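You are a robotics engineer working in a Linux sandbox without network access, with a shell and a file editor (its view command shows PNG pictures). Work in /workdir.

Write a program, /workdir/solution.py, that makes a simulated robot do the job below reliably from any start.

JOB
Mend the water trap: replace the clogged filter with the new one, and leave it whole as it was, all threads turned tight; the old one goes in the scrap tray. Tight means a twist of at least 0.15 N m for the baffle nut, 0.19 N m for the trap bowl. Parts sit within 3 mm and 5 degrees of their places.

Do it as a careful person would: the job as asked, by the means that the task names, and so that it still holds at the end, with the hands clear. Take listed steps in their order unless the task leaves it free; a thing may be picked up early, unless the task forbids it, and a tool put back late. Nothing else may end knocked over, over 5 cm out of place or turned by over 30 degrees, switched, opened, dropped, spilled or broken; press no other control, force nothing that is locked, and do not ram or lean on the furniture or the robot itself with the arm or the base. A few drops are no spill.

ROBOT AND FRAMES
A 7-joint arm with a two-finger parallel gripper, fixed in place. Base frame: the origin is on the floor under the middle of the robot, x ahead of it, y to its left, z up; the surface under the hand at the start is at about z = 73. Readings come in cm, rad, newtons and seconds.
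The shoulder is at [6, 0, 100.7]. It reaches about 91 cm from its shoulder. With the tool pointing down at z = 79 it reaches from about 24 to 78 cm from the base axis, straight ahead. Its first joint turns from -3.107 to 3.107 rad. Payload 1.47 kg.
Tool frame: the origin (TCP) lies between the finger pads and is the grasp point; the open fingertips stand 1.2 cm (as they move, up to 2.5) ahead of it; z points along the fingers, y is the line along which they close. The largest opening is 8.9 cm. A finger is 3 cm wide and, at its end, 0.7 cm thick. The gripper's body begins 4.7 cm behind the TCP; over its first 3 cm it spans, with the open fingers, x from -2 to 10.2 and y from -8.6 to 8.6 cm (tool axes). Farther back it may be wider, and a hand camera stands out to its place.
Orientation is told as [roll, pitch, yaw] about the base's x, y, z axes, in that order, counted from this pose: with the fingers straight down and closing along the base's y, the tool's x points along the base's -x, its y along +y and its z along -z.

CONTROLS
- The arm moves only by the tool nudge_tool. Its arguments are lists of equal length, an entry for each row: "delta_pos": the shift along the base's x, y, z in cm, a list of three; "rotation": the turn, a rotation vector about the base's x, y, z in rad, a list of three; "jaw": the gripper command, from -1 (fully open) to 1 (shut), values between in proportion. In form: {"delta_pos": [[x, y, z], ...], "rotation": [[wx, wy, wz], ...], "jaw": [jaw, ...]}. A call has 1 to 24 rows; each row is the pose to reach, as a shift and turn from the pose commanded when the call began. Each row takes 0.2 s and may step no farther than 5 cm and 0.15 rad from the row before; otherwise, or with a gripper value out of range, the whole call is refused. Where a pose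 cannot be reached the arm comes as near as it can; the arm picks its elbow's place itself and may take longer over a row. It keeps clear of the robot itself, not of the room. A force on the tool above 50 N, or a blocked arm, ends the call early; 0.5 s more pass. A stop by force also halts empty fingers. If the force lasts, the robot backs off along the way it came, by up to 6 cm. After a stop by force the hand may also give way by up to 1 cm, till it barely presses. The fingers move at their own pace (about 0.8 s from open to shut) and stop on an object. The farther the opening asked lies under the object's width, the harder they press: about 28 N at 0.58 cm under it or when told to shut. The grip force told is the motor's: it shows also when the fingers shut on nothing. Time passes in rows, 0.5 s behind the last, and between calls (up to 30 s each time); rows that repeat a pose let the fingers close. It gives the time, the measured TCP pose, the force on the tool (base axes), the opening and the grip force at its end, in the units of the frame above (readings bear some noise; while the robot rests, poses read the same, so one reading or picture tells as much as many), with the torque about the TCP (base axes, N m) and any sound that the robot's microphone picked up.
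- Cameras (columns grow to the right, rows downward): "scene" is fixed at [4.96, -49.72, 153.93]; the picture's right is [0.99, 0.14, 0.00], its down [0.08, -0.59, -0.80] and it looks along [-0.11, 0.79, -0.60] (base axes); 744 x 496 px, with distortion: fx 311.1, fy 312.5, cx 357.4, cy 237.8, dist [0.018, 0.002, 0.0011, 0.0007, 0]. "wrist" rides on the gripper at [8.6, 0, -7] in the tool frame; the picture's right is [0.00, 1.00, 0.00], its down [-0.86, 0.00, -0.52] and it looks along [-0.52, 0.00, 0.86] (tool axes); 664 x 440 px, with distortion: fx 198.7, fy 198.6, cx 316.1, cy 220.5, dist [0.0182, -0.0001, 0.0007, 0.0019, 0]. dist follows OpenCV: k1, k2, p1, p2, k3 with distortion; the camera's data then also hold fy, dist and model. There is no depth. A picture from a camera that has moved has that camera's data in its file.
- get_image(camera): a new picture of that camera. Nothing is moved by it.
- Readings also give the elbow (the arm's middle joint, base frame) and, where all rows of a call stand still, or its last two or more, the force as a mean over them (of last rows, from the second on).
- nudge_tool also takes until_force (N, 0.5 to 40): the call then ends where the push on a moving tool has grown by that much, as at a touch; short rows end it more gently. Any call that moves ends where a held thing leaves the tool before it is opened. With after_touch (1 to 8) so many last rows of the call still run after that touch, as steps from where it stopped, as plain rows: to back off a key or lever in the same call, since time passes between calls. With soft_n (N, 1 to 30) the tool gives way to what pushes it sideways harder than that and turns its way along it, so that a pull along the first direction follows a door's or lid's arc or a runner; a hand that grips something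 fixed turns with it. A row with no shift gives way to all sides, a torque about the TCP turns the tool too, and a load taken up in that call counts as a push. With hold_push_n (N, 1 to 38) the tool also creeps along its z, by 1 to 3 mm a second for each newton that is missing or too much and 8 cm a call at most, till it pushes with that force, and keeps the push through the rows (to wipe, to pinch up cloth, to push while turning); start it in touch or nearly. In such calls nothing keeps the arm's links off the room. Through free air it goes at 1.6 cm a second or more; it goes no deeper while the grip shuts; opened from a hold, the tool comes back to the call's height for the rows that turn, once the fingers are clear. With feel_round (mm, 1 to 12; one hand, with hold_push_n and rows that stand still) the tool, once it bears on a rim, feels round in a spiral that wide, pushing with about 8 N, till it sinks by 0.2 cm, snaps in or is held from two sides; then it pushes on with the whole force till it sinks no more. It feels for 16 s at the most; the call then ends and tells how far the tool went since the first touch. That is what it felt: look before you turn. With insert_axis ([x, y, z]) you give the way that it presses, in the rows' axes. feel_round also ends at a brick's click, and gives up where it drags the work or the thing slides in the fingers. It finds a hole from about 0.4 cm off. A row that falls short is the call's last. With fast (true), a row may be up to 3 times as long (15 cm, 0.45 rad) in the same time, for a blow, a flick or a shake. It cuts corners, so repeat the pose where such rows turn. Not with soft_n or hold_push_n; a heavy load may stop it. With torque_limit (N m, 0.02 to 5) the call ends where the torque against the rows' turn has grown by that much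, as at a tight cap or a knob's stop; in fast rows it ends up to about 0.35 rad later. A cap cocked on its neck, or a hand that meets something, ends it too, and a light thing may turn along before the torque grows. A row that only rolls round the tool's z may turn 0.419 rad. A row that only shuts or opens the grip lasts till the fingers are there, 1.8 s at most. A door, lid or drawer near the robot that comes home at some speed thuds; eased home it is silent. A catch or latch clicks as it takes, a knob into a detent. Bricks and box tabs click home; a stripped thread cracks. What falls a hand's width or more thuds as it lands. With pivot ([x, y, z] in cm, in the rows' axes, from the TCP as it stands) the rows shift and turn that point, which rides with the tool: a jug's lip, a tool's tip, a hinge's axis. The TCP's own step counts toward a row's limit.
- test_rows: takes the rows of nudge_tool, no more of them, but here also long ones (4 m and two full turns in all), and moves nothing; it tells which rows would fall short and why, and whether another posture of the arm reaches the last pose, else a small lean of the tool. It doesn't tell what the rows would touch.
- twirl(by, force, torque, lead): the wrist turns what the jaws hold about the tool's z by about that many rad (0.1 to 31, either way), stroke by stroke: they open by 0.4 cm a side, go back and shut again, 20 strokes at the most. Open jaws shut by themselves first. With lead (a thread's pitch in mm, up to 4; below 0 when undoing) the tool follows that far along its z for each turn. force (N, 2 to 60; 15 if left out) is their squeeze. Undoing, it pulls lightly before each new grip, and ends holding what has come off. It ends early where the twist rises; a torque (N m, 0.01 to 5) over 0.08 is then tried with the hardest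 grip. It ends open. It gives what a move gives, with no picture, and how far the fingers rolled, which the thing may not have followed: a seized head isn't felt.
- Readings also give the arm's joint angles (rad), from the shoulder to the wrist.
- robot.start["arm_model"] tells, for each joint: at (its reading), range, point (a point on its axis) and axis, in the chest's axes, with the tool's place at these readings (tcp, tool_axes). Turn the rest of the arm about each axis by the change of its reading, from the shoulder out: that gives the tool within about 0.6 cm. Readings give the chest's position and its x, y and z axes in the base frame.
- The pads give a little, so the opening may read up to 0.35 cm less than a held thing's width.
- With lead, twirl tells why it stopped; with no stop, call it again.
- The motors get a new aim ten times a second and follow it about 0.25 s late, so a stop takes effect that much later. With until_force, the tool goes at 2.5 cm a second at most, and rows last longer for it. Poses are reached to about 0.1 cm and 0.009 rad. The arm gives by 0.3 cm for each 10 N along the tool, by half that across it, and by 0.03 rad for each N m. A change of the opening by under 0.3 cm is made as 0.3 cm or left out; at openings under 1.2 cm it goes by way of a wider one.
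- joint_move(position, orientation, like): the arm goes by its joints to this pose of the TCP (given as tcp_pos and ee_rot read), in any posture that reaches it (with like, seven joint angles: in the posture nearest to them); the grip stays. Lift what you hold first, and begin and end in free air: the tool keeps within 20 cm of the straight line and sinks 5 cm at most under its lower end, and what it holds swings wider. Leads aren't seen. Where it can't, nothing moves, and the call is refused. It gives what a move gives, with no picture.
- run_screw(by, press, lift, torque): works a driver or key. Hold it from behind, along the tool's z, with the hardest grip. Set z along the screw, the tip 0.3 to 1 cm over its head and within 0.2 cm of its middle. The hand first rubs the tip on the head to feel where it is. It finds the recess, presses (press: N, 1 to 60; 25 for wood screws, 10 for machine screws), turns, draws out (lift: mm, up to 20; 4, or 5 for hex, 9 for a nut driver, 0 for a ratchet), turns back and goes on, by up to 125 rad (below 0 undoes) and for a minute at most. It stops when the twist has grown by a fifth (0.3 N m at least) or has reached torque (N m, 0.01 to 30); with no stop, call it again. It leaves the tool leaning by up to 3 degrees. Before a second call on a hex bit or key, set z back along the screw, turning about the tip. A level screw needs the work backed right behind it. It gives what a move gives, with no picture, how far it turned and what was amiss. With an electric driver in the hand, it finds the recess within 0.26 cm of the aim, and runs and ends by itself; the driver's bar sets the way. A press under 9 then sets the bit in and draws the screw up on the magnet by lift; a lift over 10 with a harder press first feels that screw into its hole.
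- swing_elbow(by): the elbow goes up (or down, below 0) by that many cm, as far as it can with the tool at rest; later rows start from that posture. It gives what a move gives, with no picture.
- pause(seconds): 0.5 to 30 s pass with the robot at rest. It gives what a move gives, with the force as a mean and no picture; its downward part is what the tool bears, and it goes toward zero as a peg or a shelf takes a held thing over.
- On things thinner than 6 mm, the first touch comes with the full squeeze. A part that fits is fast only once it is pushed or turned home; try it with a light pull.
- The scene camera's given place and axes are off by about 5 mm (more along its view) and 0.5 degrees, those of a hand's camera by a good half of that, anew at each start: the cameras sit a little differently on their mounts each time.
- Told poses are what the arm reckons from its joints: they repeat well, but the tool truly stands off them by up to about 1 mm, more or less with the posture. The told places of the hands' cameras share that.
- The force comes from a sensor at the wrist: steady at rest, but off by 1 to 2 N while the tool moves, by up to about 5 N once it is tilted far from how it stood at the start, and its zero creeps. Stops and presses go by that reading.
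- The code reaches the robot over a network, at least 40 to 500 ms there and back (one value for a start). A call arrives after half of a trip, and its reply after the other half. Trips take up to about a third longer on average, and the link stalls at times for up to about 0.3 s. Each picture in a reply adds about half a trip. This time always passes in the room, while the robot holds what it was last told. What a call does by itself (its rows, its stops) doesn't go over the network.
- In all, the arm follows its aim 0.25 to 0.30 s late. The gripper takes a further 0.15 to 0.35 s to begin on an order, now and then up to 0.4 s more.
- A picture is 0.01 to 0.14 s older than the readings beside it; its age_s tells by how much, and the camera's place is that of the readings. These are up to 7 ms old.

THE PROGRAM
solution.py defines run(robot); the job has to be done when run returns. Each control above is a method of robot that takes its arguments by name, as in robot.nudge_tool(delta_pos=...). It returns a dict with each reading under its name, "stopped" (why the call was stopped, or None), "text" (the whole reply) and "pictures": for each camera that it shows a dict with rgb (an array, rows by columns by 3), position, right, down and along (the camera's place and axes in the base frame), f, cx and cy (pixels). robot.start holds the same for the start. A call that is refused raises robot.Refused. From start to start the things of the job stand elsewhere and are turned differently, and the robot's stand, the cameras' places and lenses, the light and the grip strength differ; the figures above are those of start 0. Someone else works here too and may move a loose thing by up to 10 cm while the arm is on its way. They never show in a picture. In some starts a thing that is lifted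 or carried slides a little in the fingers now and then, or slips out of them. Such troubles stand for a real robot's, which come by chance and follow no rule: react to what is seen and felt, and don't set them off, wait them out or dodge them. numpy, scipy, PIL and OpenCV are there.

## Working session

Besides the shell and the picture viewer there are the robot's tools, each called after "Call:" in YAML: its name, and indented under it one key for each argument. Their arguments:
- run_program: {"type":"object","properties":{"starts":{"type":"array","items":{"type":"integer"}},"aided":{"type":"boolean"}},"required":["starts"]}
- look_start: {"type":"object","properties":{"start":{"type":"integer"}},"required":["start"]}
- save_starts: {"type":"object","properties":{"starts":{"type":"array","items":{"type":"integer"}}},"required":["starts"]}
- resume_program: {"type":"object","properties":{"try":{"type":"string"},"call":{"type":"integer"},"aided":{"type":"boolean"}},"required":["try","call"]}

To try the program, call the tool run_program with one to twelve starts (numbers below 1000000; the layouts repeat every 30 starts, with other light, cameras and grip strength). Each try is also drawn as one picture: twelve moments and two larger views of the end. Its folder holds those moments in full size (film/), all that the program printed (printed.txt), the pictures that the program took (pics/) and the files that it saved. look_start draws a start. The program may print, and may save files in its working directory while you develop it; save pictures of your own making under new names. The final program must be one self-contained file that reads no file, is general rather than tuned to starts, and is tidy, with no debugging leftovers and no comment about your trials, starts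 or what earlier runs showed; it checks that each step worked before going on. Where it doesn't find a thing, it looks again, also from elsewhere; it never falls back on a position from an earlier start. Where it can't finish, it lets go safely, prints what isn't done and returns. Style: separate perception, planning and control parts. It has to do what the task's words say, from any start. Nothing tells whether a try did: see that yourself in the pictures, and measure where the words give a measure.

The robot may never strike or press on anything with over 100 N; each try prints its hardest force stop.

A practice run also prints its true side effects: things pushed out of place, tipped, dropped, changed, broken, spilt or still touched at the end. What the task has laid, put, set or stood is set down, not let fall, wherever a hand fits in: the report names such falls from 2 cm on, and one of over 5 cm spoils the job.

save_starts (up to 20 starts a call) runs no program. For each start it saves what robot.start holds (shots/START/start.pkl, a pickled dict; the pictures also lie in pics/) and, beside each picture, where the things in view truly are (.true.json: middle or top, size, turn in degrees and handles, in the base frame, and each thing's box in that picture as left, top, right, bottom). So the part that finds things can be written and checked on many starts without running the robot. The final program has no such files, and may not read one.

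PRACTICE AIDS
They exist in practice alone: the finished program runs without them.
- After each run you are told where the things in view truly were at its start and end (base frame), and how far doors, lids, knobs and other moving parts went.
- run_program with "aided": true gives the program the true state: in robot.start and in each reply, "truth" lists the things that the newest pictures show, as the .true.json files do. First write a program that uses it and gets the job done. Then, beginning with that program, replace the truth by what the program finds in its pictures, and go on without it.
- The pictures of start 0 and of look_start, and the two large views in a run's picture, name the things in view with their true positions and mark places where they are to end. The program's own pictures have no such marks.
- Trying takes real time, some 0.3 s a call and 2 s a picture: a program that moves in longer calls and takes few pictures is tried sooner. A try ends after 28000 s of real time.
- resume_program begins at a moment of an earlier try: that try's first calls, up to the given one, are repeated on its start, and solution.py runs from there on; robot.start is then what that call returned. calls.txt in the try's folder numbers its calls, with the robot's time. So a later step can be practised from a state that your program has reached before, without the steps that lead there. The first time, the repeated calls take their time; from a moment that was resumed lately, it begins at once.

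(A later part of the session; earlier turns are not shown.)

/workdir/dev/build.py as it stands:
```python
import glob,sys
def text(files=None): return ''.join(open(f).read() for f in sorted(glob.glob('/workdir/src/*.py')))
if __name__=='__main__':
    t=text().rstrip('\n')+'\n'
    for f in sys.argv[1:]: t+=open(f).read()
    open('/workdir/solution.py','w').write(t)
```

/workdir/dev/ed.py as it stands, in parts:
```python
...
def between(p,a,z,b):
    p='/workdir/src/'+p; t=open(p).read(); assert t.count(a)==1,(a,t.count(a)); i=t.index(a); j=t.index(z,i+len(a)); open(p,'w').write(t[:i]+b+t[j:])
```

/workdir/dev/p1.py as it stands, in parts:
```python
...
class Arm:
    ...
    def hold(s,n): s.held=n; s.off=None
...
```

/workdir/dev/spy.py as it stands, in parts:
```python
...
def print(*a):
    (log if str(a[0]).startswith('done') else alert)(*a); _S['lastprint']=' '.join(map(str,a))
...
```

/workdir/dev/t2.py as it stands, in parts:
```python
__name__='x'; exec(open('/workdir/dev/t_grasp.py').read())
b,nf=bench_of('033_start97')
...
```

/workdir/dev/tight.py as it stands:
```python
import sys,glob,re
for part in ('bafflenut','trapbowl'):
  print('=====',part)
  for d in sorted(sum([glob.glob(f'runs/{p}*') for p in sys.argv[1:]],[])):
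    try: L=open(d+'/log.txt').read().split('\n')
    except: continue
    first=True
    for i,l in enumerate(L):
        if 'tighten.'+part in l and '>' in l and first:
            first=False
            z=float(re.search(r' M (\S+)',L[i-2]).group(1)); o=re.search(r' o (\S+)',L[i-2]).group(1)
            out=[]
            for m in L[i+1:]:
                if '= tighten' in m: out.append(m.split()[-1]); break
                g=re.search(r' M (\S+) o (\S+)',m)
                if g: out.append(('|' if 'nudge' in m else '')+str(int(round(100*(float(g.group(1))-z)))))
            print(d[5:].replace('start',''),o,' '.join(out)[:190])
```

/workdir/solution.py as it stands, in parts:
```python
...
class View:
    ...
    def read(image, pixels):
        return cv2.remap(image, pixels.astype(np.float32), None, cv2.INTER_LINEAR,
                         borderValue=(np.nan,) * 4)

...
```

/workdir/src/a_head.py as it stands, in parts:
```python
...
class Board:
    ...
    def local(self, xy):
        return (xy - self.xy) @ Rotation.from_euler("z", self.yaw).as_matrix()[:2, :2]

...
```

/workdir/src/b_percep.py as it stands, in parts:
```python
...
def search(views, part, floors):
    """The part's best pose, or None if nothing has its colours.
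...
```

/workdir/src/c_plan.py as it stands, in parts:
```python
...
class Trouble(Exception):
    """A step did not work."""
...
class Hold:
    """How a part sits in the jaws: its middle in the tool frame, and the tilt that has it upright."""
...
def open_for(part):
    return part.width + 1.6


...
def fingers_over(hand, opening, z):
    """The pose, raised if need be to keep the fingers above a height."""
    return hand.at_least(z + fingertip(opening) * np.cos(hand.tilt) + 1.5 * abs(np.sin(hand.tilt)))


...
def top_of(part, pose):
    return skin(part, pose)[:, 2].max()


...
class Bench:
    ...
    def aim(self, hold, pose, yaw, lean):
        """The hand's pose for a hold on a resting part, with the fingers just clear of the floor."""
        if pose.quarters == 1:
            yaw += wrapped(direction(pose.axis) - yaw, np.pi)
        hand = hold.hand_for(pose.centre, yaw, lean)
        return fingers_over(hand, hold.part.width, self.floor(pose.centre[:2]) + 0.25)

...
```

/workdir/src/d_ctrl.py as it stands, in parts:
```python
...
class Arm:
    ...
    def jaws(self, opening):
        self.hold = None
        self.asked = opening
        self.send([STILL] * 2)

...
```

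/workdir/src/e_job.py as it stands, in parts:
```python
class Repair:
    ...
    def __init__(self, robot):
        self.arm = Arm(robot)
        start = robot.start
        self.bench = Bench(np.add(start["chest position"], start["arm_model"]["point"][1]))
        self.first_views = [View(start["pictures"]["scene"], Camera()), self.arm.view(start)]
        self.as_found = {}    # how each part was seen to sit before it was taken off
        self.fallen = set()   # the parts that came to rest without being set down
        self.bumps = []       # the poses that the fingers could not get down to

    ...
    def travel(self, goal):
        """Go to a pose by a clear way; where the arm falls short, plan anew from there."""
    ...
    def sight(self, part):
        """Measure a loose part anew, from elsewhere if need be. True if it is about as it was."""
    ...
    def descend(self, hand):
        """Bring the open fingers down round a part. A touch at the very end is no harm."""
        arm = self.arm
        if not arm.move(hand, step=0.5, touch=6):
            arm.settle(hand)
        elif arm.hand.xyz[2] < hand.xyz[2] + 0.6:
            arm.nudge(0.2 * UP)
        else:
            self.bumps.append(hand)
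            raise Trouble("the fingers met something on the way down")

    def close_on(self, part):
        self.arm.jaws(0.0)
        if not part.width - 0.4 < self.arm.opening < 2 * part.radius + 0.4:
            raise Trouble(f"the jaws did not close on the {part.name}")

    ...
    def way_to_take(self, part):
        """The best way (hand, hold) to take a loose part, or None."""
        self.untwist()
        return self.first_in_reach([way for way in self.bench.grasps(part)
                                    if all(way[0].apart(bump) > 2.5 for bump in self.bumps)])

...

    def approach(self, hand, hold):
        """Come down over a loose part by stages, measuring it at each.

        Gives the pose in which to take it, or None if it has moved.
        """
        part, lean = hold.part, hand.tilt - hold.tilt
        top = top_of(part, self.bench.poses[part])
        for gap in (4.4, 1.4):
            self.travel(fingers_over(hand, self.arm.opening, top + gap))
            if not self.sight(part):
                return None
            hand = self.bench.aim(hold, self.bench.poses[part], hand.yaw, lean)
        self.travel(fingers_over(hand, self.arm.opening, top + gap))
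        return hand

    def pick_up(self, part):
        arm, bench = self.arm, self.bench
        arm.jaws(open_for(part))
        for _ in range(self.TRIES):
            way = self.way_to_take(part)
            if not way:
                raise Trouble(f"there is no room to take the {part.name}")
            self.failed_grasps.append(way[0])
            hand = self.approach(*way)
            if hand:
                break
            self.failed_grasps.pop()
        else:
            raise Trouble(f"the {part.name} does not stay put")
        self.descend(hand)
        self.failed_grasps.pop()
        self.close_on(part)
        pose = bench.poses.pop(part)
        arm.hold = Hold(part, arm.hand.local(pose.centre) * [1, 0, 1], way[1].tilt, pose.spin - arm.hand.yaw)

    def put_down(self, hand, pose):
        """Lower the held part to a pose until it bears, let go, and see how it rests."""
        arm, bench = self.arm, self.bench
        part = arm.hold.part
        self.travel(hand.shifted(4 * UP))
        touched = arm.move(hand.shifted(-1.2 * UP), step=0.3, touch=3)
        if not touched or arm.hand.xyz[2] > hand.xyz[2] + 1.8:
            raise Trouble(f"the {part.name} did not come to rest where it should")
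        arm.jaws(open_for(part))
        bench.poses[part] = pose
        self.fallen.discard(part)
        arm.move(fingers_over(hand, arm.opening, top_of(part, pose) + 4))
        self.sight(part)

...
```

```bash
cd /workdir && python3 - <<'EOF'
import sys; sys.path.insert(0,'/workdir/dev'); from ed import *
between('e_job.py','    def approach(self, hand, hold):','    def put_down(self','''    def approach(self, hand, hold):
        """Come down round a loose part by stages, measuring it at each. False if it has moved."""
        part, lean = hold.part, hand.tilt - hold.tilt
        top = top_of(part, self.bench.poses[part])
        for gap in (4.4, 1.4):
            self.travel(fingers_over(hand, self.arm.opening, top + gap))
            if not self.sight(part):
                return False
            hand = self.bench.aim(hold, self.bench.poses[part], hand.yaw, lean)
        self.travel(fingers_over(hand, self.arm.opening, top + gap))
        self.descend(hand)
        return True

    def pick_up(self, part):
        arm = self.arm
        arm.jaws(open_for(part))
        for _ in range(self.TRIES):
            way = self.way_to_take(part)
            if not way:
                raise Trouble(f"there is no room to take the {part.name}")
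            try:
                if self.approach(*way):
                    break
            except Trouble:
                self.bumps.append(way[0])
                raise
        else:
            raise Trouble(f"the {part.name} does not stay put")
        self.close_on(part)
        pose = self.bench.poses.pop(part)
        arm.hold = Hold(part, arm.hand.local(pose.centre) * [1, 0, 1], way[1].tilt, pose.spin - arm.hand.yaw)

''')
sub('e_job.py','''            self.bumps.append(hand)
''','')
sub('e_job.py',"# the poses that the fingers could not get down to","# the poses that the hand could not get down to")
EOF
awk '$1>=690 && $1<=800' runs/033_start61/log.txt | cut -c1-220 | head -80
```

```text
 691.0      373 nudge 15 {'until_force': 6} [49.95, 9.41, 78.56] [-0.002, -1.356] F [-0.7, 0.1, -0.4] M 0.01 o 6.36 q7 -1.525  
 692.2      374 nudge 2  [49.96, 9.55, 78.63] [-0.002, -1.366] F [-0.6, 0.2, -0.5] M 0.01 o 6.36 q7 -1.515  
 693.4      375 nudge 2  [49.95, 9.41, 78.65] [0.007, -1.356] F [-0.6, 0.3, -0.8] M 0.0 o 6.36 q7 -1.541  
 694.6      376 nudge 2  [49.96, 9.5, 78.62] [-0.002, -1.356] F [-0.6, -0.2, -0.8] M 0.0 o 6.36 q7 -1.524  
 696.9      377 nudge 2  [49.98, 9.5, 78.62] [-0.002, -1.356] F [-0.43, 0.07, -0.47] M 0.01 o 4.62 q7 -1.524  
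 696.9 >> lower_onto_trap.trapbowl call 377
 699.2      378 nudge 5  [49.91, 9.51, 90.24] [-0.002, -1.356] F [-0.7, 0.6, -0.6] M 0.0 o 4.62 q7 -1.567  
 699.2   in hand trap bowl [ 0.01 -0.01 -0.84] 0
 702.1      379 nudge 11  [68.94, 25.08, 91.51] [-0.004, -0.223] F [-0.2, 0.0, -0.8] M 0.01 o 4.62 q7 -2.438  
 707.8      381 nudge 22 {'until_force': 4} [69.03, 24.98, 85.07] [0.003, -0.225] F [-0.2, 0.3, -0.9] M 0.02 o 4.62 q7 -2.424  
 709.0      382 nudge 2  [68.93, 24.97, 85.11] [0.003, -0.216] F [0.0, 0.0, -0.7] M 0.02 o 4.62 q7 -2.433  
 710.1      383 nudge 2  [68.99, 25.05, 85.22] [-0.004, -0.225] F [-0.2, 0.3, -0.7] M 0.01 o 4.62 q7 -2.421  
 711.3      384 nudge 2  [68.97, 25.09, 85.05] [0.005, -0.217] F [-0.1, 0.3, -1.0] M 0.0 o 4.62 q7 -2.431  
 713.4      385 nudge 9 {'until_force': 4} [68.84, 25.04, 84.34] [0.003, -0.217] F [-0.4, 0.2, 0.2] M 0.02 o 4.62 q7 -2.429 in row 6: the force on the tool changed by as much a 
 713.4 ## slide trap bowl [-0.25  0.02  0.1 ] tilt 5 tcp [68.84, 25.04, 84.34]
 713.4 >> start_thread.trapbowl call 385
 714.7      386 nudge 3  [68.86, 25.06, 84.34] [0.005, -0.217] F [-1.41, -0.3, 2.62] M 0.01 o 4.62 q7 -2.429  
 720.1      387 nudge 23 {'torque_limit': 0.16} [68.88, 25.05, 84.62] [-0.002, -2.574] F [0.09, 0.33, -0.76] M 0.0 o 4.62 q7 -0.223  
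 721.5      388 nudge 3  [68.89, 25.08, 85.08] [0.0, -2.574] F [-0.38, 0.11, -0.83] M 0.01 o 4.62 q7 -0.223  
 726.5      389 nudge 21  [68.86, 24.98, 84.8] [0.0, -0.216] F [-0.6, 0.1, -1.4] M 0.02 o 4.62 q7 -2.428  
 727.6      390 nudge 2  [68.87, 25.1, 84.81] [0.0, -0.218] F [-0.3, 0.1, -1.1] M 0.03 o 4.62 q7 -2.424  
 728.8      391 nudge 2  [68.83, 25.0, 84.88] [0.012, -0.218] F [-0.1, 0.1, -1.1] M 0.02 o 4.62 q7 -2.433  
 730.6      392 nudge 9 {'until_force': 3} [68.89, 25.01, 84.36] [0.007, -0.218] F [-0.1, 0.2, -0.4] M 0.02 o 4.62 q7 -2.429 in row 5: the force on the tool changed by as much a 
 732.0      393 nudge 3  [68.87, 25.0, 84.36] [0.003, -0.218] F [1.82, 0.95, 1.14] M 0.02 o 4.62 q7 -2.428  
 737.3      394 nudge 23 {'torque_limit': 0.16} [68.82, 24.99, 84.62] [0.004, -2.573] F [0.63, 0.81, -1.07] M 0.02 o 4.62 q7 -0.227  
 738.7      395 nudge 3  [68.81, 24.99, 85.14] [0.004, -2.573] F [-0.35, 0.58, -0.65] M 0.01 o 4.62 q7 -0.225  
 743.7      396 nudge 21  [68.9, 25.05, 84.81] [0.002, -0.22] F [-0.2, 0.2, -0.8] M 0.01 o 4.62 q7 -2.428  
 744.9      397 nudge 2  [68.76, 25.05, 84.86] [0.002, -0.222] F [-0.3, 0.3, -1.1] M 0.02 o 4.62 q7 -2.424  
 746.0      398 nudge 2  [68.86, 25.05, 84.81] [0.002, -0.213] F [-0.3, 0.6, -0.8] M 0.01 o 4.62 q7 -2.433  
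 747.9      399 nudge 9 {'until_force': 3} [68.89, 25.07, 84.34] [0.007, -0.213] F [0.0, 0.7, 0.0] M 0.01 o 4.62 q7 -2.431 in row 6: the force on the tool changed by as much a 
 749.3      400 nudge 3  [68.88, 25.06, 84.35] [0.003, -0.213] F [1.07, 0.68, 2.32] M 0.01 o 4.62 q7 -2.429  
 754.6      401 nudge 23 {'torque_limit': 0.16} [68.81, 24.97, 84.59] [0.007, -2.567] F [0.46, 0.67, -1.0] M 0.02 o 4.62 q7 -0.234  
 756.0      402 nudge 3  [68.89, 25.01, 85.08] [0.009, -2.567] F [-0.27, 0.46, -0.97] M 0.02 o 4.62 q7 -0.234  
 761.0      403 nudge 21  [68.84, 25.06, 84.88] [0.002, -0.22] F [-0.2, -0.1, -0.9] M 0.01 o 4.62 q7 -2.424  
 762.7      404 nudge 9 {'until_force': 3} [68.85, 25.08, 84.34] [0.002, -0.222] F [0.4, -0.1, -0.5] M 0.02 o 4.62 q7 -2.421 in row 5: the force on the tool changed by as much a 
 762.7 ## trouble: the trap bowl does not take its thread
 762.7 > recover.trapbowl call 404
 762.7 >> empty_hand call 404
 762.7 >>> lift_off call 404
 766.5      405 nudge 15 {'until_force': 4} [68.78, 25.12, 91.54] [0.003, -0.22] F [-0.9, 1.3, -1.2] M 0.02 o 4.62 q7 -2.438  
 766.5 >>> put_aside call 406
 770.5      408 nudge 11  [52.42, 10.43, 90.22] [-0.005, -1.345] F [-0.3, 0.5, -0.8] M 0.01 o 4.62 q7 -1.553  
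 771.7      409 nudge 2  [52.59, 10.51, 88.59] [0.004, -1.354] F [-0.7, 0.4, -0.7] M 0.02 o 4.62 q7 -1.55  
 771.7 >>>> put_down call 410
 773.5      411 nudge 3  [52.48, 10.49, 82.68] [0.004, -1.346] F [-0.4, 0.3, -0.9] M 0.02 o 4.62 q7 -1.536  
 777.4      412 nudge 18 {'until_force': 3} [52.57, 10.52, 78.79] [-0.005, -1.346] F [-0.7, 0.3, -0.1] M 0.03 o 4.62 q7 -1.503 in row 16: the force on the tool changed by as much  
 779.0      413 nudge 2  [52.57, 10.52, 78.79] [-0.005, -1.346] F [-0.48, 0.45, -0.3] M 0.01 o 6.36 q7 -1.503  
 779.0 ## MOVED trap bowl [52.5, 10.7, 78.0] -> [52.6, 10.3, 77.8] tilt 0 tcp [52.57, 10.52, 78.79] ['put_down']
 780.7      414 nudge 5  [52.45, 10.54, 88.56] [-0.002, -1.352] F [-0.9, 0.7, -0.6] M 0.01 o 6.36 q7 -1.543  
 780.7 >>>>> sight.trapbowl call 414
 780.7    = sight True [52.58 10.25 77.8 ] [0. 0. 1.] 0.8 err [-0.02 -0.05  0.  ]
 780.7 > refit.trapbowl call 415
 780.7 >> get.trapbowl call 415
 780.7 >>> make_room.trapbowl call 415
 780.7 >>> pick_up.trapbowl call 416
 783.9      417 nudge 2  [52.47, 10.51, 88.51] [-0.002, -1.352] F [-0.19, 0.5, -0.4] M 0.01 o 6.36 q7 -1.543  
 783.9 >>>> approach call 418
 786.3      419 nudge 2  [52.54, 10.17, 89.06] [0.0, -1.352] F [-0.3, 0.7, -0.6] M 0.01 o 6.36 q7 -1.552  
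 786.3 >>>>> sight.trapbowl call 419
 786.3    = sight True [52.57 10.26 77.8 ] [0. 0. 1.] 0.8 err [-0.03 -0.04  0.  ]
 788.4      421 nudge 3  [52.59, 10.38, 85.88] [0.0, -1.353] F [-0.3, 0.5, -0.4] M 0.02 o 6.36 q7 -1.538  
 788.4 >>>>> sight.trapbowl call 421
 788.4    = sight True [52.58 10.28 77.8 ] [0. 0. 1.] 0.81 err [-0.02 -0.02  0.  ]
 788.4    = approach Hand(xyz=array([52.58, 10.28, 78.6 ]), yaw=np.float64(-1.354007149192967), tilt=np.float64(0.0))
 793.0      423 nudge 15 {'until_force': 6} [52.59, 10.24, 78.64] [0.0, -1.353] F [-0.1, 0.2, -0.3] M 0.02 o 6.36 q7 -1.504  
 795.3      424 nudge 2  [52.58, 10.24, 78.66] [0.0, -1.353] F [-0.24, 0.43, -0.17] M 0.01 o 4.62 q7 -1.504  
 795.3 >> lower_onto_trap.trapbowl call 424
 797.8      425 nudge 6  [52.58, 10.24, 90.69] [0.0, -1.353] F [-0.7, 0.0, -1.3] M 0.0 o 4.62 q7 -1.555  
 797.8   in hand trap bowl [-0.05  0.03 -0.79] 0
```

```bash
cd /workdir && awk '$1>=872 && $1<=915' runs/033_start66/log.txt | cut -c1-250; echo; awk '$1>=965 && $1<=1000' runs/033_start61/log.txt | cut -c1-250
```

```text
 872.5      473 nudge 2  [62.54, -8.04, 79.01] [0.002, -1.71] F [-0.02, -0.4, 0.5] M 0.01 o 5.56 q7 -1.492  
 872.5 >> lower_onto_trap.bowlguard call 473
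 875.0      474 nudge 7  [62.57, -8.08, 94.25] [0.002, -1.71] F [0.0, -0.3, -0.5] M 0.0 o 5.56 q7 -1.525  
 875.0   in hand bowl guard [ 0.02  0.03 -2.45] 0
 877.1      475 nudge 6  [69.09, 5.0, 95.36] [-0.004, -1.478] F [-0.1, -0.6, -0.3] M 0.01 o 5.56 q7 -1.497  
 881.4      477 nudge 24 {'until_force': 4} [69.12, 5.02, 91.46] [-0.004, -1.478] F [-0.1, -0.4, 0.9] M 0.01 o 5.56 q7 -1.491 in row 16: the force on the tool changed by as much  
 892.2      478 nudge 4 {'hold_push_n': 8, 'feel_round': 4, 'insert_axis': [0, 0, -1]} [68.95, 5.01, 83.53] [-0.024, -1.48] F [0.08, -0.28, 2.46] M 0.01 o 5.56 q7 -1.456  ['the tool went since the first touch: [-0.17, 0.01, -7.89]']
 892.2 ## ['lower_onto_trap.bowlguard'] None ['the tool went since the first touch: [-0.17, 0.01, -7.89]']
 893.6      479 nudge 4 {'until_force': 4} [68.96, 5.02, 83.52] [-0.026, -1.48] F [0.1, -0.1, 1.4] M 0.01 o 5.56 q7 -1.456 in row 3: the force on the tool changed by as much a 
 895.1      480 nudge 2  [68.94, 5.01, 83.49] [-0.026, -1.48] F [0.2, -0.26, 0.57] M 0.01 o 7.21 q7 -1.456  
 896.6      481 nudge 4  [68.93, 4.97, 91.46] [-0.026, -1.48] F [0.2, -0.3, 0.3] M 0.0 o 7.21 q7 -1.477  
 896.6 >> snap_home call 481
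 898.1      482 nudge 2  [68.93, 4.99, 91.44] [-0.026, -1.48] F [0.16, -0.35, 0.31] M -0.01 o 5.21 q7 -1.477  
 899.4      483 nudge 3  [69.07, 5.0, 88.34] [0.003, -1.489] F [-0.1, -0.3, 0.5] M 0.0 o 5.21 q7 -1.478  
 902.3      484 nudge 15 {'until_force': 2} [69.1, 4.99, 86.95] [0.003, -1.489] F [0.0, -0.4, 1.0] M 0.02 o 5.21 q7 -1.477 in row 12: the force on the tool changed by as much  
 907.0      485 nudge 14 {'until_force': 40, 'after_touch': 2} [69.03, 4.98, 87.28] [0.0, -1.489] F [0.0, -0.3, 0.3] M 0.01 o 5.21 q7 -1.475  
 908.6      486 nudge 8 {'until_force': 2} [69.06, 4.99, 86.97] [0.0, -1.489] F [0.1, -0.4, 0.7] M 0.01 o 5.21 q7 -1.473 in row 4: the force on the tool changed by as much a 
 913.3      487 nudge 14 {'until_force': 40, 'after_touch': 2} [69.01, 4.98, 87.28] [0.003, -1.492] F [0.1, -0.4, 0.3] M 0.01 o 5.25 q7 -1.473  ['heard: snap']
 914.8      488 nudge 2  [69.01, 4.97, 87.29] [0.003, -1.492] F [0.15, -0.3, 0.26] M 0.01 o 7.24 q7 -1.473  

 965.3      511 nudge 2  [68.96, 24.9, 95.47] [0.0, -1.208] F [-0.2, 0.7, -1.3] M 0.01 o 5.47 q7 -1.501  
 966.4      512 nudge 2  [68.95, 25.04, 95.44] [0.0, -1.208] F [0.0, 0.9, -1.3] M 0.01 o 5.47 q7 -1.499  
 970.9      514 nudge 24 {'until_force': 4} [69.06, 25.01, 91.35] [0.0, -1.208] F [0.0, 0.8, -1.4] M 0.0 o 5.47 q7 -1.492 in row 16: the force on the tool changed by as much  
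 983.6      515 nudge 4 {'hold_push_n': 8, 'feel_round': 4, 'insert_axis': [0, 0, -1]} [69.05, 24.98, 83.55] [0.0, -1.208] F [-0.19, -0.29, 0.75] M 0.0 o 5.47 q7 -1.478  
 983.6 ## ['lower_onto_trap.bowlguard'] None []
 985.0      516 nudge 4 {'until_force': 4} [69.06, 24.97, 83.54] [0.0, -1.208] F [-0.2, -0.2, 0.1] M 0.01 o 5.47 q7 -1.48 in row 3: the force on the tool changed by as much a 
 986.7      517 nudge 2  [69.04, 25.08, 83.52] [0.0, -1.208] F [0.01, 0.33, -0.6] M 0.01 o 7.21 q7 -1.478  
 988.3      518 nudge 4  [68.97, 25.08, 91.37] [0.007, -1.206] F [0.1, 0.3, -1.0] M 0.02 o 7.21 q7 -1.491  
 988.3 >> snap_home call 518
 990.1      519 nudge 2  [68.99, 25.06, 91.39] [0.007, -1.206] F [0.08, 0.28, -0.82] M 0.02 o 5.2 q7 -1.491  
 991.5      520 nudge 3  [68.95, 25.06, 88.28] [-0.002, -1.189] F [0.1, 0.9, -0.7] M 0.02 o 5.2 q7 -1.499  
 994.6      521 nudge 14 {'until_force': 2} [69.05, 24.97, 86.99] [-0.002, -1.189] F [0.1, 0.7, -0.4] M 0.01 o 5.24 q7 -1.497 in row 12: the force on the tool changed by as much  
 999.2      522 nudge 14 {'until_force': 40, 'after_touch': 2} [68.97, 24.98, 87.24] [-0.004, -1.192] F [-0.1, 0.6, -1.2] M 0.01 o 5.2 q7 -1.494  
```

```bash
cd /workdir && python3 dev/build.py dev/spy.py && python3 -c "import ast;ast.parse(open('solution.py').read())" && echo ok
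```

```text
ok
```

Call:
run_program:
  starts: [89,97,64,72,68,131,133,139,140,142,146,147]
  aided: true

```text
start 89: the program ran to its end; ended at 945 s after 509 calls; force stops 0; side effects: none; picture: runs/034_start89/film.png
truly, at the start (base frame, cm): new filter middle [80.1, -0.4, 74.7], turned 143.0 degrees; baffle nut middle [69.0, -5.0, 83.3], turned -90.0 degrees; trap bowl middle [69.0, -5.0, 82.8], turned -90.0 degrees; bowl guard middle [69.0, -5.0, 81.0], turned -90.0 degrees; scrap tray top [51.2, -5.0, 73.4], turned -90.0 degrees; scrap tray middle [51.2, -5.0, 74.1], turned -90.0 degrees
truly, at the end (base frame, cm): new filter middle [69.1, -4.9, 80.9], turned 97.0 degrees; baffle nut middle [69.0, -5.0, 83.3], turned 0.0 degrees; trap bowl middle [69.0, -5.0, 82.8], turned -77.0 degrees; bowl guard middle [69.0, -5.0, 81.0], turned -88.0 degrees; clogged filter middle [50.9, -5.1, 75.1], turned -155.0 degrees; scrap tray top [51.2, -5.0, 73.4], turned -90.0 degrees; scrap tray middle [51.2, -5.0, 74.1], turned -90.0 degrees
END done: check the scrap tray 945.0 calls 509 cpu 24

start 97: the program ran to its end; ended at 1030 s after 500 calls; force stops 0; side effects: none; picture: runs/034_start97/film.png
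truly, at the start (base frame, cm): new filter middle [82.2, 17.2, 74.7], turned -49.0 degrees; baffle nut middle [69.0, 20.0, 83.3], turned -90.0 degrees; trap bowl middle [69.0, 20.0, 82.8], turned -90.0 degrees; bowl guard middle [69.0, 20.0, 81.0], turned -90.0 degrees; clogged filter middle [69.0, 20.0, 80.9], turned -90.0 degrees; scrap tray top [52.7, 23.1, 73.4], turned -43.0 degrees
truly, at the end (base frame, cm): new filter middle [69.0, 20.1, 80.9], turned 85.0 degrees; baffle nut middle [69.0, 20.0, 83.3], turned 2.0 degrees; trap bowl middle [69.0, 20.0, 82.8], turned -83.0 degrees; bowl guard middle [69.0, 20.0, 81.0], turned -89.0 degrees; clogged filter middle [52.6, 23.0, 75.1], turned -131.0 degrees; scrap tray top [52.7, 23.1, 73.4], turned -43.0 degrees; scrap tray middle [52.7, 23.1, 74.1], turned -43.0 degrees
END done: check the scrap tray 1029.4 calls 500 cpu 29

start 64: the program ran to its end; ended at 884 s after 462 calls; force stops 0; side effects: none; picture: runs/034_start64/film.png
truly, at the start (base frame, cm): new filter middle [54.5, 24.2, 74.7], turned 123.0 degrees; baffle nut middle [64.0, 25.0, 83.3], turned -90.0 degrees; trap bowl middle [64.0, 25.0, 82.8], turned -90.0 degrees; bowl guard middle [64.0, 25.0, 81.0], turned -90.0 degrees; clogged filter middle [64.0, 25.0, 80.9], turned -90.0 degrees; scrap tray top [45.1, 21.9, 73.4], turned 93.0 degrees; scrap tray middle [45.1, 21.9, 74.1], turned 93.0 degrees
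truly, at the end (base frame, cm): new filter middle [64.1, 25.1, 80.9], turned 120.0 degrees; baffle nut middle [64.0, 25.0, 83.3], turned 8.0 degrees; trap bowl middle [64.0, 25.0, 82.8], turned -81.0 degrees; bowl guard middle [64.0, 25.0, 81.0], turned -89.0 degrees; clogged filter middle [45.1, 21.9, 75.1], turned -48.0 degrees; scrap tray top [45.1, 21.9, 73.4], turned 93.0 degrees; scrap tray middle [45.1, 21.9, 74.1], turned 93.0 degrees
709 slide trap bowl [-0.07  0.18 -0.14] tilt 0 tcp [64.01, 25.16, 84.23]
END done: check the scrap tray 883.7 calls 462 cpu 26

start 72: the program ran to its end; ended at 122 s after 68 calls; force stops 0; side effects: trap guard is still touched; picture: runs/034_start72/film.png
truly, at the start (base frame, cm): new filter middle [76.5, 23.5, 74.7], turned 177.0 degrees; baffle nut middle [69.0, 20.0, 83.3], turned -90.0 degrees; trap bowl middle [69.0, 20.0, 82.8], turned -90.0 degrees; bowl guard middle [69.0, 20.0, 81.0], turned -90.0 degrees; scrap tray top [51.2, 20.0, 73.4], turned -90.0 degrees
truly, at the end (base frame, cm): new filter middle [76.5, 23.5, 74.7], turned 177.0 degrees; baffle nut middle [69.0, 20.0, 83.3], turned -90.0 degrees; trap bowl middle [69.0, 20.0, 82.8], turned -90.0 degrees; bowl guard middle [51.6, 5.4, 76.9], turned -100.0 degrees; clogged filter middle [69.0, 20.0, 80.9], turned -90.0 degrees; scrap tray top [51.2, 20.0, 73.4], turned -90.0 degrees; scrap tray middle [51.2, 20.0, 74.1], turned -90.0 degrees; water trap leaflet middle [90.6, 5.7, 86.3], turned -93.0 degrees
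78 slide bowl guard [ 0.14  0.13 -2.8 ] tilt 7 tcp [61.0, 8.02, 93.82]
86 trouble: the bowl guard did not come to rest where it should
95 trouble: the bowl guard did not come to rest where it should
102 trouble: the bowl guard did not come to rest where it should
108 trouble: the bowl guard did not come to rest where it should
115 trouble: the bowl guard did not come to rest where it should
115 stopped: giving up on the bowl guard. Not done: take off the bowl guard; take off the trap bowl; take off the baffle nut; put the clogged filter in the scrap tray; fit the new filter; fit the baffle nut; fit the trap bowl; fit the bowl guard; check the scr
122 could not stand clear: the bowl guard did not come to rest where it should
END could not stand clear: the bowl guard di 121.6 calls 68 cpu 5

start 68: the program ran to its end; ended at 861 s after 468 calls; force stops 0; side effects: none; picture: runs/034_start68/film.png
truly, at the start (base frame, cm): new filter middle [55.8, 25.8, 74.7], turned 96.0 degrees; baffle nut middle [64.0, 25.0, 83.3], turned -90.0 degrees; trap bowl middle [64.0, 25.0, 82.8], turned -90.0 degrees; bowl guard middle [64.0, 25.0, 81.0], turned -90.0 degrees; clogged filter middle [64.0, 25.0, 80.9], turned -90.0 degrees; scrap tray top [46.6, 21.4, 73.4], turned -167.0 degrees; scrap tray middle [46.6, 21.4, 74.1], turned -167.0 degrees
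truly, at the end (base frame, cm): new filter middle [64.1, 25.0, 80.9], turned 28.0 degrees; baffle nut middle [64.0, 25.0, 83.3], turned 7.0 degrees; trap bowl middle [64.0, 25.0, 82.8], turned -81.0 degrees; bowl guard middle [64.0, 25.0, 81.0], turned -89.0 degrees; clogged filter middle [46.6, 21.6, 75.1], turned -85.0 degrees; scrap tray top [46.6, 21.4, 73.4], turned -167.0 degrees; scrap tray middle [46.6, 21.4, 74.1], turned -167.0 degrees
399 slide clogged filter [-0.03 -0.01 -0.35] tilt 0 tcp [46.52, 21.51, 77.6]
END done: check the scrap tray 860.5 calls 468 cpu 26

start 131: the program ran to its end; ended at 873 s after 470 calls; force stops 0; side effects: none; picture: runs/034_start131/film.png
truly, at the start (base frame, cm): new filter middle [55.0, 21.6, 74.7], turned -73.0 degrees; baffle nut middle [64.0, 20.0, 83.3], turned -90.0 degrees; trap bowl middle [64.0, 20.0, 82.8], turned -90.0 degrees; bowl guard middle [64.0, 20.0, 81.0], turned -90.0 degrees; clogged filter middle [64.0, 20.0, 80.9], turned -90.0 degrees; scrap tray top [46.2, 20.0, 73.4], turned -90.0 degrees
truly, at the end (base frame, cm): new filter middle [64.0, 20.1, 80.9], turned -23.0 degrees; baffle nut middle [64.0, 20.0, 83.3], turned 6.0 degrees; trap bowl middle [64.0, 20.0, 82.8], turned -81.0 degrees; bowl guard middle [64.0, 20.0, 81.0], turned -89.0 degrees; clogged filter middle [46.5, 20.0, 75.1], turned -41.0 degrees; scrap tray top [46.2, 20.0, 73.4], turned -90.0 degrees; scrap tray middle [46.2, 20.0, 74.1], turned -90.0 degrees
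419 MOVED new filter [55.0, 21.6, 74.7] -> [52.8, 31.2, 74.7] tilt 0 tcp [55.07, 21.43, 83.12] ['approach']
END done: check the scrap tray 873.0 calls 470 cpu 30

start 133: the program ran to its end; ended at 909 s after 480 calls; force stops 0; side effects: none; picture: runs/034_start133/film.png
truly, at the start (base frame, cm): new filter middle [80.2, 4.2, 74.7], turned -10.0 degrees; baffle nut middle [69.0, 5.0, 83.3], turned -90.0 degrees; trap bowl middle [69.0, 5.0, 82.8], turned -90.0 degrees; bowl guard middle [69.0, 5.0, 81.0], turned -90.0 degrees; clogged filter middle [69.0, 5.0, 80.9], turned -90.0 degrees; scrap tray top [51.2, 5.0, 73.4], turned -90.0 degrees; scrap tray middle [51.2, 5.0, 74.1], turned -90.0 degrees
truly, at the end (base frame, cm): new filter middle [69.0, 4.9, 80.9], turned -55.0 degrees; baffle nut middle [69.0, 5.0, 83.3], turned -9.0 degrees; trap bowl middle [69.0, 5.0, 82.8], turned 53.0 degrees; bowl guard middle [69.0, 5.0, 81.0], turned -89.0 degrees; clogged filter middle [51.5, 5.0, 75.1], turned -26.0 degrees; scrap tray top [51.2, 5.0, 73.4], turned -90.0 degrees; scrap tray middle [51.2, 5.0, 74.1], turned -90.0 degrees
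END done: check the scrap tray 909.1 calls 480 cpu 26

start 139: the program ran to its end; ended at 902 s after 486 calls; force stops 0; side effects: none; picture: runs/034_start139/film.png
truly, at the start (base frame, cm): new filter middle [80.8, 7.0, 74.7], turned 96.0 degrees; baffle nut middle [69.0, 5.0, 83.3], turned -90.0 degrees; trap bowl middle [69.0, 5.0, 82.8], turned -90.0 degrees; bowl guard middle [69.0, 5.0, 81.0], turned -90.0 degrees; scrap tray top [54.8, 8.6, 73.4], turned 35.0 degrees
truly, at the end (base frame, cm): new filter middle [69.0, 5.1, 80.9], turned 27.0 degrees; baffle nut middle [69.0, 5.0, 83.3], turned -11.0 degrees; trap bowl middle [69.0, 5.0, 82.8], turned -83.0 degrees; bowl guard middle [69.0, 5.0, 81.0], turned -89.0 degrees; clogged filter middle [54.6, 8.5, 75.1], turned -85.0 degrees; scrap tray top [54.8, 8.6, 73.4], turned 35.0 degrees; scrap tray middle [54.8, 8.6, 74.1], turned 35.0 degrees
END done: check the scrap tray 901.8 calls 486 cpu 26

start 140: the program ran to its end; ended at 906 s after 466 calls; force stops 0; side effects: none; picture: runs/034_start140/film.png
truly, at the start (base frame, cm): new filter middle [60.5, 19.7, 74.7], turned -98.0 degrees; baffle nut middle [69.0, 15.0, 83.3], turned -90.0 degrees; trap bowl middle [69.0, 15.0, 82.8], turned -90.0 degrees; bowl guard middle [69.0, 15.0, 81.0], turned -90.0 degrees; clogged filter middle [69.0, 15.0, 80.9], turned -90.0 degrees; scrap tray top [51.2, 15.0, 73.4], turned -90.0 degrees; scrap tray middle [51.2, 15.0, 74.1], turned -90.0 degrees
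truly, at the end (base frame, cm): new filter middle [69.0, 15.1, 80.9], turned -143.0 degrees; baffle nut middle [69.0, 15.0, 83.3], turned 1.0 degrees; trap bowl middle [69.0, 15.0, 82.8], turned -83.0 degrees; bowl guard middle [69.0, 15.0, 81.0], turned -90.0 degrees; clogged filter middle [51.6, 15.0, 75.1], turned -31.0 degrees; scrap tray top [51.2, 15.0, 73.4], turned -90.0 degrees; scrap tray middle [51.2, 15.0, 74.1], turned -90.0 degrees
END done: check the scrap tray 906.4 calls 466 cpu 27

start 142: the program ran to its end; ended at 855 s after 473 calls; force stops 0; side effects: none; picture: runs/034_start142/film.png
truly, at the start (base frame, cm): new filter middle [54.7, 13.2, 74.7], turned -150.0 degrees; baffle nut middle [64.0, 15.0, 83.3], turned -90.0 degrees; trap bowl middle [64.0, 15.0, 82.8], turned -90.0 degrees; bowl guard middle [64.0, 15.0, 81.0], turned -90.0 degrees; scrap tray top [46.2, 15.0, 73.4], turned -90.0 degrees; scrap tray middle [46.2, 15.0, 74.1], turned -90.0 degrees
truly, at the end (base frame, cm): baffle nut middle [64.0, 15.0, 83.3], turned -1.0 degrees; trap bowl middle [64.0, 15.0, 82.8], turned 52.0 degrees; bowl guard middle [64.0, 15.0, 81.0], turned -89.0 degrees; clogged filter middle [46.5, 15.1, 75.1], turned -41.0 degrees; scrap tray top [46.2, 15.0, 73.4], turned -90.0 degrees; scrap tray middle [46.2, 15.0, 74.1], turned -90.0 degrees
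816 slide bowl guard [ 0.07  0.   -0.35] tilt 0 tcp [64.06, 15.01, 95.32]
END done: check the scrap tray 854.9 calls 473 cpu 26

start 146: the program ran to its end; ended at 974 s after 474 calls; force stops 0; side effects: none; picture: runs/034_start146/film.png
truly, at the start (base frame, cm): new filter middle [56.6, 20.9, 74.7], turned 90.0 degrees; baffle nut middle [64.0, 25.0, 83.3], turned -90.0 degrees; trap bowl middle [64.0, 25.0, 82.8], turned -90.0 degrees; bowl guard middle [64.0, 25.0, 81.0], turned -90.0 degrees; scrap tray top [50.7, 28.9, 73.4], turned -90.0 degrees
truly, at the end (base frame, cm): baffle nut middle [64.0, 25.0, 83.3], turned 10.0 degrees; trap bowl middle [64.0, 25.0, 82.8], turned -84.0 degrees; bowl guard middle [64.0, 25.0, 81.0], turned -88.0 degrees; clogged filter middle [50.5, 29.1, 75.1], turned -44.0 degrees; scrap tray top [50.7, 28.9, 73.4], turned -90.0 degrees; scrap tray middle [50.7, 28.9, 74.1], turned -90.0 degrees
END done: check the scrap tray 973.6 calls 474 cpu 24

start 147: the program ran to its end; ended at 910 s after 474 calls; force stops 0; side effects: none; picture: runs/034_start147/film.png
truly, at the start (base frame, cm): new filter middle [54.5, 18.1, 74.7], turned -36.0 degrees; baffle nut middle [64.0, 15.0, 83.3], turned -90.0 degrees; trap bowl middle [64.0, 15.0, 82.8], turned -90.0 degrees; bowl guard middle [64.0, 15.0, 81.0], turned -90.0 degrees; scrap tray top [46.7, 10.6, 73.4], turned 88.0 degrees; scrap tray middle [46.7, 10.6, 74.1], turned 88.0 degrees
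truly, at the end (base frame, cm): new filter middle [64.0, 15.1, 80.9], turned -14.0 degrees; baffle nut middle [64.0, 15.0, 83.3], turned 1.0 degrees; trap bowl middle [64.0, 15.0, 82.8], turned -83.0 degrees; bowl guard middle [64.0, 15.0, 81.0], turned -91.0 degrees; clogged filter middle [47.1, 10.5, 75.1], turned -38.0 degrees; scrap tray top [46.7, 10.6, 73.4], turned 88.0 degrees; scrap tray middle [46.7, 10.6, 74.1], turned 88.0 degrees
877 ['lower_onto_trap.bowlguard'] None ['the tool went since the first touch: [-0.11, 0.21, -7.88]']
END done: check the scrap tray 909.6 calls 474 cpu 25
```

```bash
cd /workdir && awk '$1>=60' runs/034_start72/log.txt | cut -c1-230 | head -70; ls runs/034_start72/*.pkl
```

```text
  63.0      31 nudge 14 {'until_force': 6} [69.16, 20.01, 83.6] [0.002, -1.264] F [0.2, -0.1, 0.4] M 0.01 o 7.2 q7 -1.649  
  65.2      32 nudge 2  [69.15, 20.01, 83.62] [0.002, -1.264] F [0.15, -0.16, 0.23] M 0.01 o 5.43 q7 -1.649  
  65.2 >>> lift_off call 32
  70.7      33 nudge 24 {'until_force': 4} [69.17, 20.02, 95.42] [-0.001, -1.264] F [-0.1, -0.1, -0.7] M 0.0 o 5.43 q7 -1.623  
  70.7   in hand bowl guard [-0.1  -0.04 -2.52] 1
  70.7 >> put_aside call 34
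  78.0      36 nudge 5 {'until_force': 12} [61.0, 8.02, 93.82] [0.002, -1.426] F [0.1, -0.3, -0.7] M 0.0 o 5.43 q7 -1.641  
  78.0 ## slide bowl guard [ 0.14  0.13 -2.8 ] tilt 7 tcp [61.0, 8.02, 93.82]
  80.6      37 nudge 2 {'until_force': 12} [60.96, 7.99, 88.93] [0.002, -1.426] F [-0.3, -0.4, -0.4] M -0.01 o 5.43 q7 -1.653  
  80.6 >>> put_down call 38
  84.0      39 nudge 2 {'until_force': 12} [61.04, 8.0, 83.03] [0.002, -1.426] F [0.1, -0.2, -0.3] M 0.0 o 5.43 q7 -1.688  
  85.7      40 nudge 18 {'until_force': 3} [61.05, 7.99, 82.16] [0.002, -1.426] F [-0.3, -0.1, 0.3] M 0.0 o 5.43 q7 -1.689 in row 5: the force on the tool changed by as much a 
  85.7 ## trouble: the bowl guard did not come to rest where it should
  85.7 > recover.bowlguard call 40
  85.7 >> empty_hand call 40
  85.7 >>> put_aside call 40
  87.4      42 nudge 4  [60.98, 8.03, 89.06] [-0.005, -1.426] F [0.0, -0.3, -1.0] M 0.0 o 5.43 q7 -1.649  
  89.8      45 nudge 5  [51.46, 5.46, 88.95] [-0.002, -1.449] F [0.0, -0.2, -0.8] M 0.0 o 5.43 q7 -1.592  
  89.8 >>>> put_down call 46
  93.1      47 nudge 2 {'until_force': 12} [51.53, 5.53, 83.0] [-0.002, -1.457] F [-0.2, -0.2, -0.2] M 0.0 o 5.43 q7 -1.618  
  94.8      48 nudge 18 {'until_force': 3} [51.56, 5.54, 82.15] [-0.002, -1.457] F [-0.5, -0.2, 0.5] M 0.0 o 5.43 q7 -1.623 in row 5: the force on the tool changed by as much a 
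  94.8 ## trouble: the bowl guard did not come to rest where it should
  94.8 > recover.bowlguard call 48
  94.8 >> empty_hand call 48
  94.8 >>> put_aside call 48
  96.5      50 nudge 4  [51.49, 5.44, 89.02] [0.005, -1.449] F [-0.1, 0.1, -0.9] M 0.0 o 5.43 q7 -1.597  
  96.5 >>>> put_down call 51
  99.8      52 nudge 3 {'until_force': 12} [51.49, 5.53, 82.97] [-0.002, -1.449] F [0.2, -0.5, -0.8] M 0.01 o 5.43 q7 -1.625  
 101.5      53 nudge 18 {'until_force': 3} [51.52, 5.55, 82.15] [-0.002, -1.449] F [0.0, 0.0, 0.0] M 0.0 o 5.43 q7 -1.63 in row 5: the force on the tool changed by as much a 
 101.5 ## trouble: the bowl guard did not come to rest where it should
 101.5 > recover.bowlguard call 53
 101.5 >> empty_hand call 53
 101.5 >>> put_aside call 53
 103.1      55 nudge 4  [51.45, 5.53, 89.02] [0.003, -1.448] F [0.1, -0.2, -0.7] M 0.0 o 5.43 q7 -1.592  
 103.1 >>>> put_down call 56
 106.5      57 nudge 3 {'until_force': 12} [51.48, 5.43, 83.01] [-0.001, -1.458] F [0.0, -0.3, -0.9] M 0.01 o 5.43 q7 -1.614  
 108.1      58 nudge 18 {'until_force': 3} [51.49, 5.46, 82.14] [-0.001, -1.458] F [0.2, -0.2, 0.3] M 0.01 o 5.43 q7 -1.618 in row 5: the force on the tool changed by as much a 
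 108.1 ## trouble: the bowl guard did not come to rest where it should
 108.1 > recover.bowlguard call 58
 108.1 >> empty_hand call 58
 108.1 >>> put_aside call 58
 109.8      60 nudge 4  [51.48, 5.53, 89.02] [0.003, -1.447] F [-0.1, -0.1, -0.7] M 0.01 o 5.43 q7 -1.592  
 109.8 >>>> put_down call 61
 113.2      62 nudge 3 {'until_force': 12} [51.47, 5.45, 82.97] [-0.004, -1.447] F [0.0, -0.2, -0.8] M 0.0 o 5.43 q7 -1.618  
 114.8      63 nudge 18 {'until_force': 3} [51.57, 5.49, 82.12] [-0.004, -1.447] F [-0.5, -0.1, 0.6] M -0.01 o 5.43 q7 -1.623 in row 5: the force on the tool changed by as much a 
 114.8 ## trouble: the bowl guard did not come to rest where it should
 114.8 ## stopped: giving up on the bowl guard. Not done: take off the bowl guard; take off the trap bowl; take off the baffle nut; put the clogged filter in the scrap tray; fit the new filter; fit the baffle nut; fit the trap bow
 114.8 > stand_clear call 63
 114.8 >> empty_hand call 63
 114.8 >>> put_aside call 63
 116.5      65 nudge 4  [51.43, 5.53, 89.02] [-0.002, -1.447] F [0.1, -0.3, -0.8] M 0.01 o 5.43 q7 -1.585  
 116.5 >>>> put_down call 66
 119.9      67 nudge 3 {'until_force': 12} [51.51, 5.44, 82.95] [0.003, -1.455] F [-0.1, -0.1, -1.0] M 0.01 o 5.43 q7 -1.616  
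 121.6      68 nudge 18 {'until_force': 3} [51.48, 5.43, 82.15] [0.003, -1.457] F [-0.3, -0.3, 0.3] M 0.0 o 5.43 q7 -1.618 in row 5: the force on the tool changed by as much a 
 121.6 ## could not stand clear: the bowl guard did not come to rest where it should
runs/034_start72/001_survey.pkl
runs/034_start72/002_survey.pkl
runs/034_start72/003_survey-measure_trap.pkl
runs/034_start72/004_survey-measure_trap.pkl
runs/034_start72/005_survey-measure_trap.pkl
runs/034_start72/006_survey-find.newfilter.pkl
runs/034_start72/007_survey-find.newfilter.pkl
runs/034_start72/008_take_off.bowlguard-sight_on_trap.bowlguard.pkl
runs/034_start72/009_take_off.bowlguard-lift_off.pkl
runs/034_start72/010_park.bowlguard-put_aside.pkl
runs/034_start72/011_empty_hand-put_aside.pkl
runs/034_start72/012_empty_hand-put_aside.pkl
runs/034_start72/013_empty_hand-put_aside.pkl
runs/034_start72/014_empty_hand-put_aside.pkl
runs/034_start72/015_empty_hand-put_aside.pkl
runs/034_start72/016_empty_hand-put_aside.pkl
```

```bash
cd /workdir && grep -h "## slide" runs/0[123]*/log.txt | awk '{print}' | python3 -c "
import sys,re,collections
rows=collections.defaultdict(list)
for l in sys.stdin:
    m=re.search(r'slide (.*?) \[(.*?)\] tilt (\d+) tcp \[(.*?)\]',l)
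    if not m: continue
    v=[float(x) for x in m.group(2).split()]
    if abs(v[2])>0.5 or int(m.group(3))>2: rows[m.group(1)].append((round(v[2],1),int(m.group(3))))
for k,v in rows.items(): print(k,sorted(v))
"; python3 dev/tight.py 034
```

```text
bowl guard [(-17.3, 90), (-17.2, 90), (-17.1, 89), (-16.4, 180), (-16.3, 180), (-16.0, 169), (-9.8, 96), (-8.0, 180), (-3.5, 8), (-2.8, 7), (-1.3, 0), (-1.0, 1), (-0.8, 0), (-0.7, 0), (-0.6, 0), (-0.6, 0), (-0.6, 0), (-0.5, 1), (-0.2, 90), (-0.0, 90)]
new filter [(-21.0, 90), (-15.4, 0), (-13.4, 90), (-12.6, 90), (-12.3, 90), (-12.3, 90), (-12.0, 0), (-9.9, 90), (-4.7, 90), (-4.6, 0), (-1.2, 0), (0.1, 90)]
baffle nut [(-12.0, 0), (-11.9, 0), (-11.9, 179), (-11.9, 180), (-11.8, 0), (-11.4, 103), (-11.4, 103), (-11.4, 103), (-11.4, 103), (-11.3, 103), (-11.3, 103), (-11.2, 103), (-11.2, 103), (-10.7, 0), (-10.6, 0), (-10.4, 0), (-10.3, 180), (-10.1, 0), (-10.1, 180), (-10.0, 0), (-9.9, 0), (-9.8, 0), (-9.7, 161), (-9.5, 103), (-1.1, 0), (-0.5, 180), (-0.2, 4), (-0.2, 9), (0.1, 90)]
trap bowl [(-73.0, 90), (-53.5, 163), (-34.8, 90), (-15.4, 90), (-15.4, 90), (-15.3, 90), (-15.3, 90), (-15.2, 90), (-15.1, 90), (-15.1, 94), (-14.9, 90), (-14.8, 90), (-14.4, 90), (-14.4, 90), (-14.3, 90), (-14.3, 90), (-14.2, 86), (-14.0, 90), (-14.0, 90), (-13.9, 90), (-13.8, 91), (-13.2, 90), (-12.0, 0), (-6.3, 90), (-6.1, 0), (-0.7, 0), (-0.6, 1), (-0.2, 90), (-0.1, 90), (-0.0, 90), (-0.0, 90), (0.0, 90), (-0.0, 90), (-0.0, 90), (0.0, 90), (0.1, 5)]
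clogged filter [(-11.8, 90), (-11.7, 90), (-11.7, 90), (-11.7, 90), (-11.6, 90), (-11.6, 90), (-11.6, 90), (-11.5, 90), (-11.5, 90), (-11.5, 90), (-11.5, 90), (-11.5, 90), (-11.5, 90), (-11.5, 90), (-11.2, 0), (-11.1, 0), (-11.1, 0), (-11.1, 0), (-11.1, 180), (-11.1, 180), (-10.9, 0), (-10.9, 90), (-10.8, 180), (-10.3, 90), (-10.3, 134), (-8.3, 89), (-3.8, 90), (-0.6, 39)]
===== bafflenut
034_131 2.42 |24 11 10 3 |25 11 10 9 |28 14 14 13 |24 28 21 18 True
034_133 2.4 |19 16 2 12 |16 19 13 9 |21 20 18 13 |27 25 15 18 |27 29 20 18 True
034_139 2.41 |7 7 7 0 |21 11 6 2 |22 14 14 16 |22 20 16 6 |35 19 21 16 |27 22 23 23 True
034_140 2.41 |23 16 -3 16 |22 11 5 10 |20 16 11 12 |31 19 15 11 |28 26 18 25 True
034_142 2.39 |4 0 8 3 |20 6 3 12 |17 15 11 12 |21 19 11 8 |31 28 13 18 |38 32 23 15 True
034_146 2.41 |19 10 6 -1 |20 12 11 3 |19 11 12 12 |33 15 13 14 |35 27 22 12 True
034_147 2.4 |13 5 11 7 |13 6 12 7 |23 14 13 9 |28 20 14 12 |24 28 26 19 True
034_64 2.4 |16 3 0 10 |15 18 14 3 |24 18 5 18 |25 13 14 10 |29 22 16 10 |35 19 27 25 True
034_68 2.42 |8 15 0 6 |20 7 5 5 |20 12 10 9 |25 14 14 13 |30 23 19 12 |28 21 22 10 True
034_89 2.59 |27 19 16 12 |28 11 13 9 |19 13 6 8 |22 7 7 7 |20 11 4 4 |12 4 0 -3 False
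034_97 2.41 |15 -2 -7 -7 |11 10 1 16 |20 13 10 14 |24 18 18 11 |30 25 22 22 |33 20 29 25 True
===== trapbowl
034_131 4.8 |24 24 23 23 |26 25 26 25 |29 28 28 27 |31 30 31 30 True
034_133 4.8 |22 22 21 21 |24 23 23 22 |27 28 27 26 |31 29 29 29 True
034_139 4.65 |21 20 16 15 |22 22 19 16 |27 25 25 23 |27 27 25 24 |32 33 31 28 True
034_140 4.73 |19 19 18 17 |21 21 20 20 |25 26 23 22 |29 24 23 21 |29 28 28 27 True
034_142 4.68 |21 22 21 21 |24 23 23 23 |25 26 26 25 |28 27 26 27 True
034_146 4.79 |24 24 24 24 |24 24 24 24 |27 27 25 25 |31 29 30 29 |33 32 30 32 True
034_147 4.77 |21 20 20 20 |22 21 21 20 |24 23 23 22 |27 26 26 25 |30 29 29 28 True
034_64 4.8 |22 21 21 21 |14 13 13 13 |25 25 24 25 |28 30 31 30 True
034_68 4.8 |24 23 23 22 |25 26 26 25 |30 29 29 29 |34 35 33 32 |36 37 36 34 True
034_89 4.8 |22 21 21 21 |24 22 23 22 |26 25 25 25 |28 27 27 28 True
034_97 4.79 |21 21 20 21 |25 24 24 24 |29 27 27 26 |30 28 28 30 |34 32 31 32 True
```

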